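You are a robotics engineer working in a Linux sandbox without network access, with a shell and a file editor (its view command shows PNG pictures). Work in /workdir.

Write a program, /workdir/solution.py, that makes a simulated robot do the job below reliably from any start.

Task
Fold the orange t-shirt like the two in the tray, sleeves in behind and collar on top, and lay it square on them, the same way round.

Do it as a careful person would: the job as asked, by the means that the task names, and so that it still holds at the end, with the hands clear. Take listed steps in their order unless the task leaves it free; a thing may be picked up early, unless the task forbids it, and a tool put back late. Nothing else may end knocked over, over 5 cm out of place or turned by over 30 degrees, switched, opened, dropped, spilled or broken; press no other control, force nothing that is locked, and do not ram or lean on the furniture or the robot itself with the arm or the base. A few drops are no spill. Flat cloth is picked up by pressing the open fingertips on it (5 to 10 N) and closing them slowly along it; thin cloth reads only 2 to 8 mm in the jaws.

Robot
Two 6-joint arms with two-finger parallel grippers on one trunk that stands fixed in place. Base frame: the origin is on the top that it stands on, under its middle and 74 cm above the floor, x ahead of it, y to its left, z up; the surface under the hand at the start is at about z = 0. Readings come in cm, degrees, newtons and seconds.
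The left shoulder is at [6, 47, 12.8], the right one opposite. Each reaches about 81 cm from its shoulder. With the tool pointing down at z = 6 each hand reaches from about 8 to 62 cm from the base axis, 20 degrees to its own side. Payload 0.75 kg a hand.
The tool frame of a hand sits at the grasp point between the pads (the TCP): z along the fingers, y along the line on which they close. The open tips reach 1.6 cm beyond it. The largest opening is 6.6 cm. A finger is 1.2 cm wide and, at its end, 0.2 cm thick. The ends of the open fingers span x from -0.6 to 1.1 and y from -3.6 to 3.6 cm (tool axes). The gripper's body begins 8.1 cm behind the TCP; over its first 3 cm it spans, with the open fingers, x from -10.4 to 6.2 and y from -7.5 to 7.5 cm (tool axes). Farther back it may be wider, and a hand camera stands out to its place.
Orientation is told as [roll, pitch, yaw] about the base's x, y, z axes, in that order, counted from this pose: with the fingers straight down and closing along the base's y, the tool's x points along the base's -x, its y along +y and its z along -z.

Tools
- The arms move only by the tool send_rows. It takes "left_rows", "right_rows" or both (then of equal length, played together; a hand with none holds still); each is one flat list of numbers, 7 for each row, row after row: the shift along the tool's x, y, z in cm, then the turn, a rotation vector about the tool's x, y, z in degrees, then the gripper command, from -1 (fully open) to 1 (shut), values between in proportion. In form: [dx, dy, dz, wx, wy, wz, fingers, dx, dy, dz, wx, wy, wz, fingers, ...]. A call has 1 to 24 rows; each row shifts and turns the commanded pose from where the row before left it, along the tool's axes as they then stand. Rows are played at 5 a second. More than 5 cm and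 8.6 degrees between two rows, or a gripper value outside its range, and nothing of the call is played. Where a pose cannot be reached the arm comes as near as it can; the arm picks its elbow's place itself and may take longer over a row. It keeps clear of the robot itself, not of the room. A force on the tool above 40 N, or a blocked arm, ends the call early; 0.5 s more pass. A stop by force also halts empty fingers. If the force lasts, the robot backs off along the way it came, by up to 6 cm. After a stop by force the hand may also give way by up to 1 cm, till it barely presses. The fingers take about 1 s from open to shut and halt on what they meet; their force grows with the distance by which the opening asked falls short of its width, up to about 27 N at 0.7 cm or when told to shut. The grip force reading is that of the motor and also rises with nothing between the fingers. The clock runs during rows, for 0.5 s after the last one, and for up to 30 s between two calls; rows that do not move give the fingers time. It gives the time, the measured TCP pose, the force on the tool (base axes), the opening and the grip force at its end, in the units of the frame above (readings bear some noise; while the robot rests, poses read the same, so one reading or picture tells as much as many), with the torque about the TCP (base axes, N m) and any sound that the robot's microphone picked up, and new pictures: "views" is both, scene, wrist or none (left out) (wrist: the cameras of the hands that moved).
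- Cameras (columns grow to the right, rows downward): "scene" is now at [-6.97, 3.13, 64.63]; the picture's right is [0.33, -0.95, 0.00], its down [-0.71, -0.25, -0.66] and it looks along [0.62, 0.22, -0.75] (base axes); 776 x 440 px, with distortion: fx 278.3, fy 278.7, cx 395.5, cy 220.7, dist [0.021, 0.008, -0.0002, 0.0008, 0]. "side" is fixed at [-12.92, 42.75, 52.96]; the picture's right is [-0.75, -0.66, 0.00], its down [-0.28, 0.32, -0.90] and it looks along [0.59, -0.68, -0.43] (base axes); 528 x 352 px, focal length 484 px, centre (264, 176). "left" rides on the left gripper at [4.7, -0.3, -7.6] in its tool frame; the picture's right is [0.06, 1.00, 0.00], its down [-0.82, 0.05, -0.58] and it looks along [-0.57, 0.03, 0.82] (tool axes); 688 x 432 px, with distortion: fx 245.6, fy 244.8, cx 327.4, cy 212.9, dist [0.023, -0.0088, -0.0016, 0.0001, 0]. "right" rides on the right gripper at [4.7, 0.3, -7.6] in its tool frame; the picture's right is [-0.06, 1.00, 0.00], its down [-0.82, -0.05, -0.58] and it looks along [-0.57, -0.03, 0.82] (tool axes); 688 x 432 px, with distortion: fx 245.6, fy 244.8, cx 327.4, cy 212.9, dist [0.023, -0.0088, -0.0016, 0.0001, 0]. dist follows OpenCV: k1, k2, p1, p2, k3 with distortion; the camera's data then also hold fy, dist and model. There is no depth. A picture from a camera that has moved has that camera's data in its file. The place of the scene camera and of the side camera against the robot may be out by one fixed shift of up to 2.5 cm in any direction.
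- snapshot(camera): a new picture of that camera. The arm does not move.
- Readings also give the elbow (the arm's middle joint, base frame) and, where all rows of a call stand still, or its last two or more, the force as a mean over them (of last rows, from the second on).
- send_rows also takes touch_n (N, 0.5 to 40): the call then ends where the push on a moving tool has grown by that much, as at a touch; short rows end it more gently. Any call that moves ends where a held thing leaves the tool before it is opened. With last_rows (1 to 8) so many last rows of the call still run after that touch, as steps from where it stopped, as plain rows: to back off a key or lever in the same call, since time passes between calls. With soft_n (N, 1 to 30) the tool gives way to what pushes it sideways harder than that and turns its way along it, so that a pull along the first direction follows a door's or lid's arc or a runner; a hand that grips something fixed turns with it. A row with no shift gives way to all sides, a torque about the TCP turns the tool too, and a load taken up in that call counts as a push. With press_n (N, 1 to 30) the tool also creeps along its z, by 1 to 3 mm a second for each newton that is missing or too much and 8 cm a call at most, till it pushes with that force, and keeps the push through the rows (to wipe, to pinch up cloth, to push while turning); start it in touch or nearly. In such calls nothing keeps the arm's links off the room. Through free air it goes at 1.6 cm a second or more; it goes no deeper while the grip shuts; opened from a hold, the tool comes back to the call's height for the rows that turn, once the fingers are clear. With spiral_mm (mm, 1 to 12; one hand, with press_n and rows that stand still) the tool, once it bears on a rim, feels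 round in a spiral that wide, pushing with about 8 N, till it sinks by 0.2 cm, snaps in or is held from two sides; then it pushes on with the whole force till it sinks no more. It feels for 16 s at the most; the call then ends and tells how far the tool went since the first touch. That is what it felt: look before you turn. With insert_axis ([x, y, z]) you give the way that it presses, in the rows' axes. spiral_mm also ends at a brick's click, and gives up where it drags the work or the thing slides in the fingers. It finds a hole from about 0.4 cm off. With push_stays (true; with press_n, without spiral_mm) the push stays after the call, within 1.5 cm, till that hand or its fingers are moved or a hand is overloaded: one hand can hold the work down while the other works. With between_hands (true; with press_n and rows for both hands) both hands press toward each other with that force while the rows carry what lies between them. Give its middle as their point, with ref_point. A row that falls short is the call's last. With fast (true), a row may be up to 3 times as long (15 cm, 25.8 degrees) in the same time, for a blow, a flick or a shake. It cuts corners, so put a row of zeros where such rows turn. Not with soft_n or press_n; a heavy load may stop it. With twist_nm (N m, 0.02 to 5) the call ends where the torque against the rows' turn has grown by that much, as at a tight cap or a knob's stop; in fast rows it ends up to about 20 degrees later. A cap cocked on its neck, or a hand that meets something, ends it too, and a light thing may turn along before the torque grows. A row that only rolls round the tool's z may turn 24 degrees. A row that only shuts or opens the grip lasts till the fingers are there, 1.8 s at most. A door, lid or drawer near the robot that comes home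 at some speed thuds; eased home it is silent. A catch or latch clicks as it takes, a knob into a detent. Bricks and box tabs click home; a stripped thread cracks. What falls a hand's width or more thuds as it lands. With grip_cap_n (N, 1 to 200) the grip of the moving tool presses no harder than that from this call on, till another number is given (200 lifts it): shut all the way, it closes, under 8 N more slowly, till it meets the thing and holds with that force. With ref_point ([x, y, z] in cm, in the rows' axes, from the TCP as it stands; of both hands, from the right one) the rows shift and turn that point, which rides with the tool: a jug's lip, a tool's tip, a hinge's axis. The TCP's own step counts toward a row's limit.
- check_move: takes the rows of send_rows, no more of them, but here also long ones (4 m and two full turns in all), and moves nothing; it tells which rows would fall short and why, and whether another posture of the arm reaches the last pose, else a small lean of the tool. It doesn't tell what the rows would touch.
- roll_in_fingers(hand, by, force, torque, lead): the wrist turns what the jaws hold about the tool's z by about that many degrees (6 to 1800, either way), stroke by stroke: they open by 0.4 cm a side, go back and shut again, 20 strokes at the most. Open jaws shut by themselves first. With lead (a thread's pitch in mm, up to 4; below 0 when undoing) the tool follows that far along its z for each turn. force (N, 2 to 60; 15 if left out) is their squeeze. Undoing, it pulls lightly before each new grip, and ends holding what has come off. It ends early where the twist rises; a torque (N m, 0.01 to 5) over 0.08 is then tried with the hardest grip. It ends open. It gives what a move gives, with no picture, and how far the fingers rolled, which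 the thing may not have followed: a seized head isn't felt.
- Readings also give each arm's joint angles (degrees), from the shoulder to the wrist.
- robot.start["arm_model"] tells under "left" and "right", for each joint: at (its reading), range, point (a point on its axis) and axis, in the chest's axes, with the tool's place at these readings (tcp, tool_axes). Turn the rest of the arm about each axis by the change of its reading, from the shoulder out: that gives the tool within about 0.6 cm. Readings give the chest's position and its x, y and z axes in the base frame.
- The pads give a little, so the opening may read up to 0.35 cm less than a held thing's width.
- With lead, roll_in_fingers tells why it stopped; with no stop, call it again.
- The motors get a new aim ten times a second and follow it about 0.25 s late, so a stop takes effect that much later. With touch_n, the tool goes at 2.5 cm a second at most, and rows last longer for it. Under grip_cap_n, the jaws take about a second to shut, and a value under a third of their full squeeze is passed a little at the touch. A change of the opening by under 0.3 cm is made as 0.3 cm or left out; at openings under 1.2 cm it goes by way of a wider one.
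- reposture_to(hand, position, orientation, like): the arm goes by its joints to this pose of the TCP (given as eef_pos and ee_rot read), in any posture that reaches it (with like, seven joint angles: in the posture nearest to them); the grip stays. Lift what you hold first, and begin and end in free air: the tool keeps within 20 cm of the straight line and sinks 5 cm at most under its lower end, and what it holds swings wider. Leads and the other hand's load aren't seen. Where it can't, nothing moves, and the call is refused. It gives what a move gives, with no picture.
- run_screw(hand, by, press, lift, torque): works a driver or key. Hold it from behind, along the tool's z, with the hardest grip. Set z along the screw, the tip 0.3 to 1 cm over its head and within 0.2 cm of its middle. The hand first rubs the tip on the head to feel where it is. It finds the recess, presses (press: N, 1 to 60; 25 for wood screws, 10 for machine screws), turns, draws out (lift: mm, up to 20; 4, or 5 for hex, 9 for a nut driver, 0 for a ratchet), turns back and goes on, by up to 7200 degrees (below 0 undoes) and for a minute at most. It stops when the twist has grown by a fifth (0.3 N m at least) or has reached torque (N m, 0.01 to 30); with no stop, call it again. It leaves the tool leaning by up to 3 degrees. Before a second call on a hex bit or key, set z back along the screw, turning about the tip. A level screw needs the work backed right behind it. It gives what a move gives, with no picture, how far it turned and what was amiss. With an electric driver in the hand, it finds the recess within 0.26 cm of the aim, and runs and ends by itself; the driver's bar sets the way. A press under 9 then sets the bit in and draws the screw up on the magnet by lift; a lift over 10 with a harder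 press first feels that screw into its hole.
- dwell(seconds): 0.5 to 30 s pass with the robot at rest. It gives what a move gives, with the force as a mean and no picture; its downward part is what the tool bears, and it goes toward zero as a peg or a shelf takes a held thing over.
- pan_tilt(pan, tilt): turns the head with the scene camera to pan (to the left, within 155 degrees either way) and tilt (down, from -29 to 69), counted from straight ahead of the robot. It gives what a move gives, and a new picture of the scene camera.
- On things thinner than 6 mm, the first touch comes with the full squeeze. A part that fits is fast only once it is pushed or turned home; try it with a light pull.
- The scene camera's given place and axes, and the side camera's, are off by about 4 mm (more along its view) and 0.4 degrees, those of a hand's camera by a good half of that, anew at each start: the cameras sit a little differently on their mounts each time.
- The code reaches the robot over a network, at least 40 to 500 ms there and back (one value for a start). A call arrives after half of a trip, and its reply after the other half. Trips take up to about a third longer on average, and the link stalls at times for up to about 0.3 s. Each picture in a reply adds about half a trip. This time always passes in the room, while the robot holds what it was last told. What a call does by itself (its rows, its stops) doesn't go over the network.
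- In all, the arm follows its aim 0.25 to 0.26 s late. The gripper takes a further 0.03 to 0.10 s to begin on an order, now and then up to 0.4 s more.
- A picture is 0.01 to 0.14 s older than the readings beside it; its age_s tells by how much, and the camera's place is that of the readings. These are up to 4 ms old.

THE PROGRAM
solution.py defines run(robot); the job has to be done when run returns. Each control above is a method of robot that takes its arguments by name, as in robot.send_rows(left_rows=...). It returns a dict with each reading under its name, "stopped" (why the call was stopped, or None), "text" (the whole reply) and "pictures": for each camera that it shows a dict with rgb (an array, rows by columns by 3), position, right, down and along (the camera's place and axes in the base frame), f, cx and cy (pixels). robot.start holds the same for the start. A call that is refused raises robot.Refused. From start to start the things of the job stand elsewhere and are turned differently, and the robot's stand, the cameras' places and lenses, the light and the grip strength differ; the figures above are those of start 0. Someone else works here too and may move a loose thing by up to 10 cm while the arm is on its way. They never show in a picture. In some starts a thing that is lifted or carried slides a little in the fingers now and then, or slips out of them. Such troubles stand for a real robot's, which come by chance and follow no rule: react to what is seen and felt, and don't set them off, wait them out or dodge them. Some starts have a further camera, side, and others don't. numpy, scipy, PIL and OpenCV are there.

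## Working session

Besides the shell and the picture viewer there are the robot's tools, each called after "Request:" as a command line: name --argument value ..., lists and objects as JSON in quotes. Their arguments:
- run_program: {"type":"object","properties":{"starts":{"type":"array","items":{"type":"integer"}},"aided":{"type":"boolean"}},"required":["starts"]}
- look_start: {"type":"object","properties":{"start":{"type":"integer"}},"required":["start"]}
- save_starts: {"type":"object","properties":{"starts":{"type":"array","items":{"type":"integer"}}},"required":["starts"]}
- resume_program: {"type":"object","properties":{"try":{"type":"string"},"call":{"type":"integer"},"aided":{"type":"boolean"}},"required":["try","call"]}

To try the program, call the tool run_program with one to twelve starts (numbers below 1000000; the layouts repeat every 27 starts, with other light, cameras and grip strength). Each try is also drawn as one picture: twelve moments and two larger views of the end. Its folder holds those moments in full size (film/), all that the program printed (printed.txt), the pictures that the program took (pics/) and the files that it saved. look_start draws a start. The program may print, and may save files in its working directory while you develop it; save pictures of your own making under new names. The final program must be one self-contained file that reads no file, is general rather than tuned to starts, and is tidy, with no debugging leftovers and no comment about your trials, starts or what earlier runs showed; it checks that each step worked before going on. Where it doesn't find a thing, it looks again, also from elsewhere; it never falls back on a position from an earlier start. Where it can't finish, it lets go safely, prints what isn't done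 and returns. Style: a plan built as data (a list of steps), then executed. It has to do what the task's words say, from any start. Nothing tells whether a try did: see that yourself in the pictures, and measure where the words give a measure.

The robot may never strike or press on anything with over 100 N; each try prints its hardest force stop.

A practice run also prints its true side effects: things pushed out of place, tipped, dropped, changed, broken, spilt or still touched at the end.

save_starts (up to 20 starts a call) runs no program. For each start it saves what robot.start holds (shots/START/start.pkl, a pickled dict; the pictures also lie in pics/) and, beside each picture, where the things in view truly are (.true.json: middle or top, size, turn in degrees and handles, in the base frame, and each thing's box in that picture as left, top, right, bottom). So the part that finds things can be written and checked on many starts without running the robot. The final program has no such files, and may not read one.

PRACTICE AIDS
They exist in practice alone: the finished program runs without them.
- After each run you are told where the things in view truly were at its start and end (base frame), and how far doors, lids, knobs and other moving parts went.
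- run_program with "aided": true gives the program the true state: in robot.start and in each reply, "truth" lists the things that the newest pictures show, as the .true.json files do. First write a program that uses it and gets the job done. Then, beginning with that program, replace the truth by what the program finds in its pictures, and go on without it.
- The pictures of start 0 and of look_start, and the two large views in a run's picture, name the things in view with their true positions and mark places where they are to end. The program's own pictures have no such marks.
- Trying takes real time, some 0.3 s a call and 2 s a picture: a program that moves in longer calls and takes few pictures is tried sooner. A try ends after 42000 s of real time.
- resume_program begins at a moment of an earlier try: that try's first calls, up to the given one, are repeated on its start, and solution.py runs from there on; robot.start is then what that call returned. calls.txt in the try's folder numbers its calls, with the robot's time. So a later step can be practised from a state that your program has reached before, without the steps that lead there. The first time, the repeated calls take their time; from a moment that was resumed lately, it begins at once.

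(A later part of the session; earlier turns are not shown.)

View /workdir/tmp/end58.png

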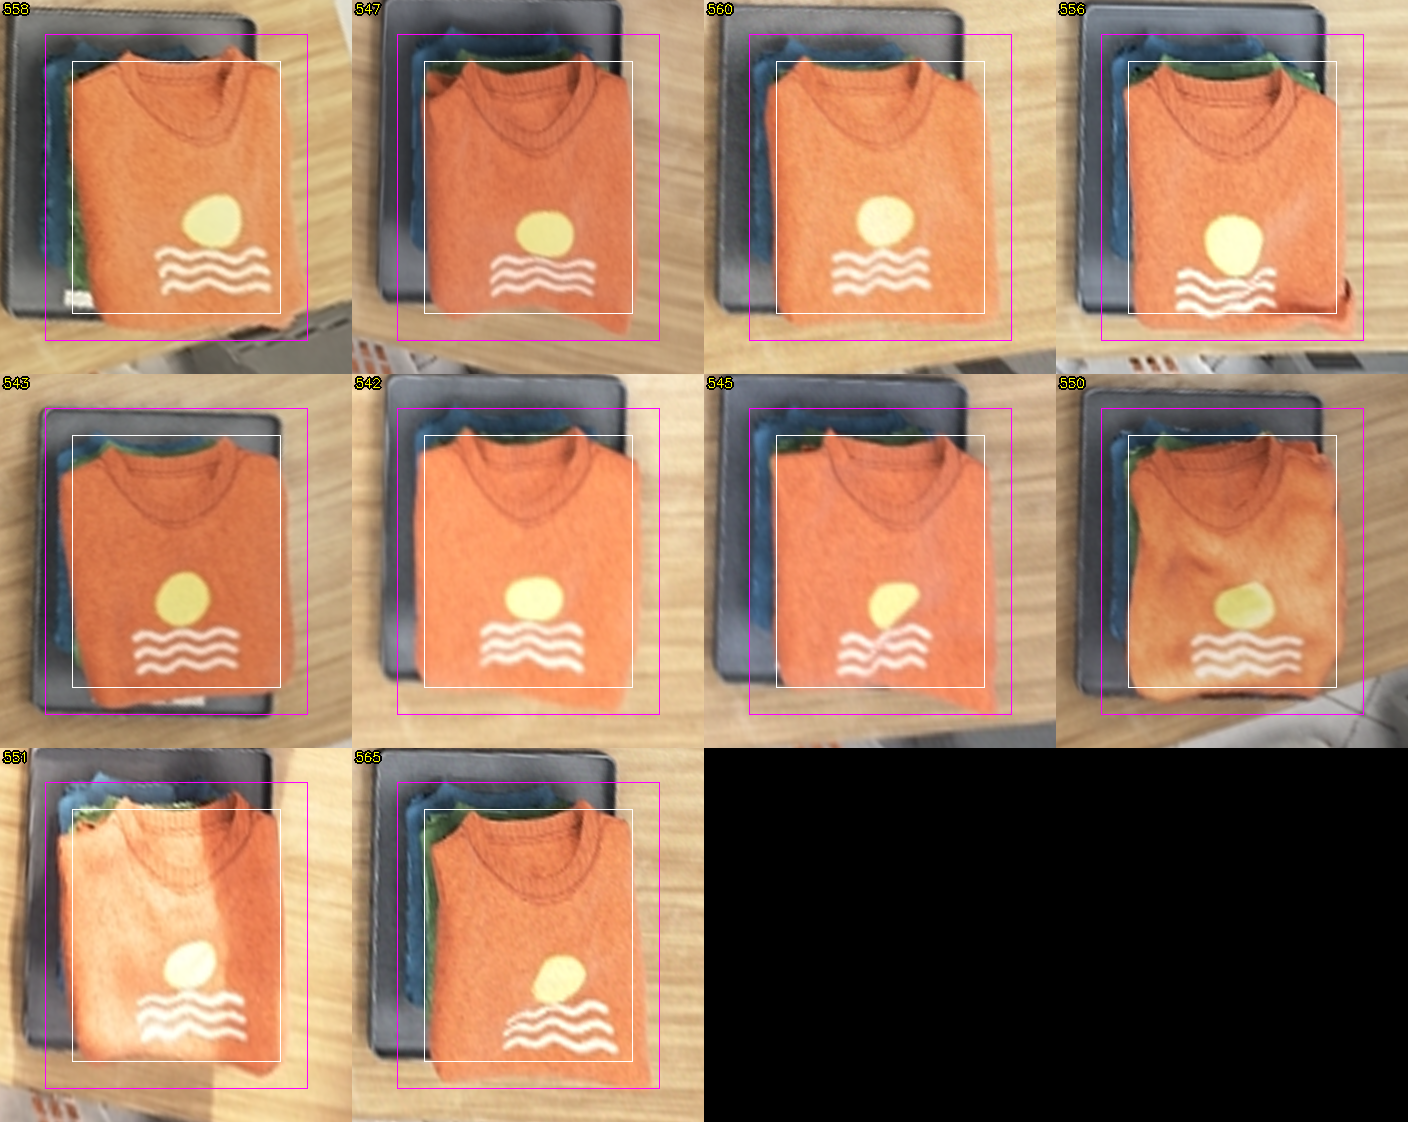

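View /workdir/tmp/m.png

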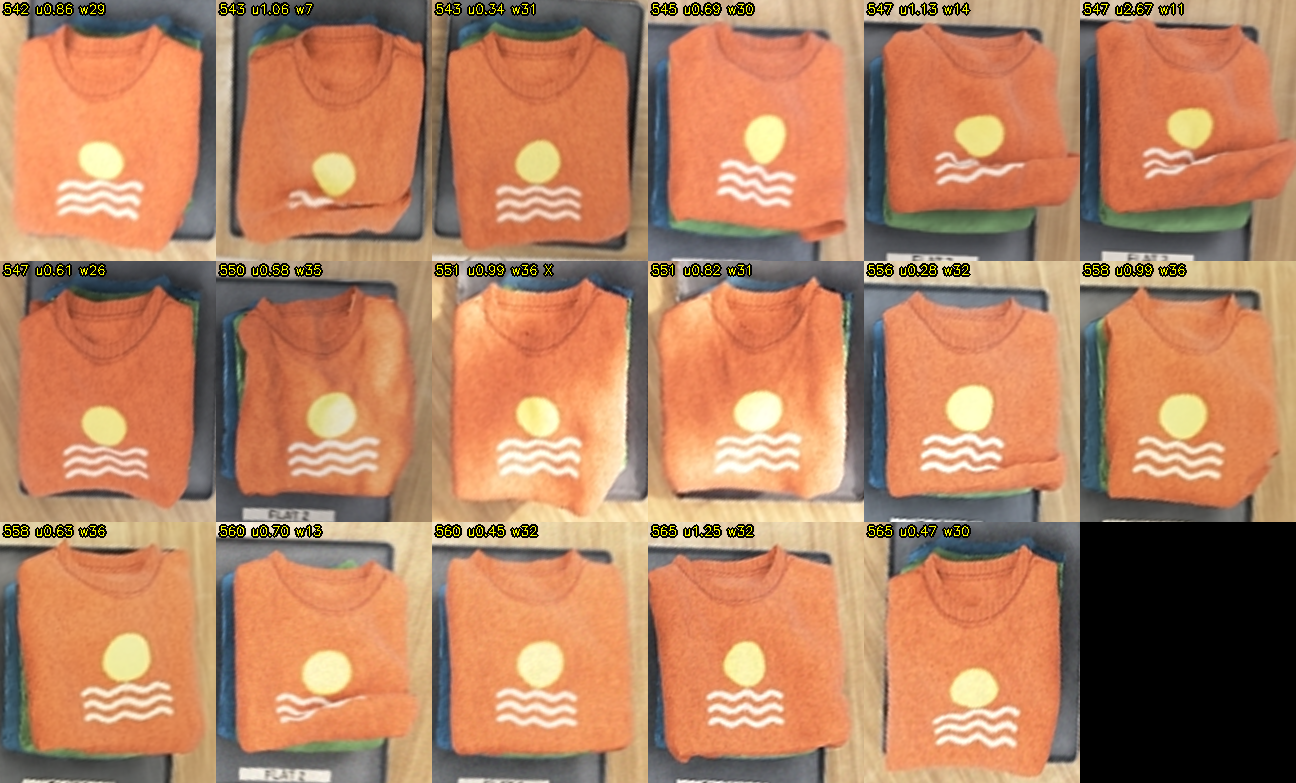

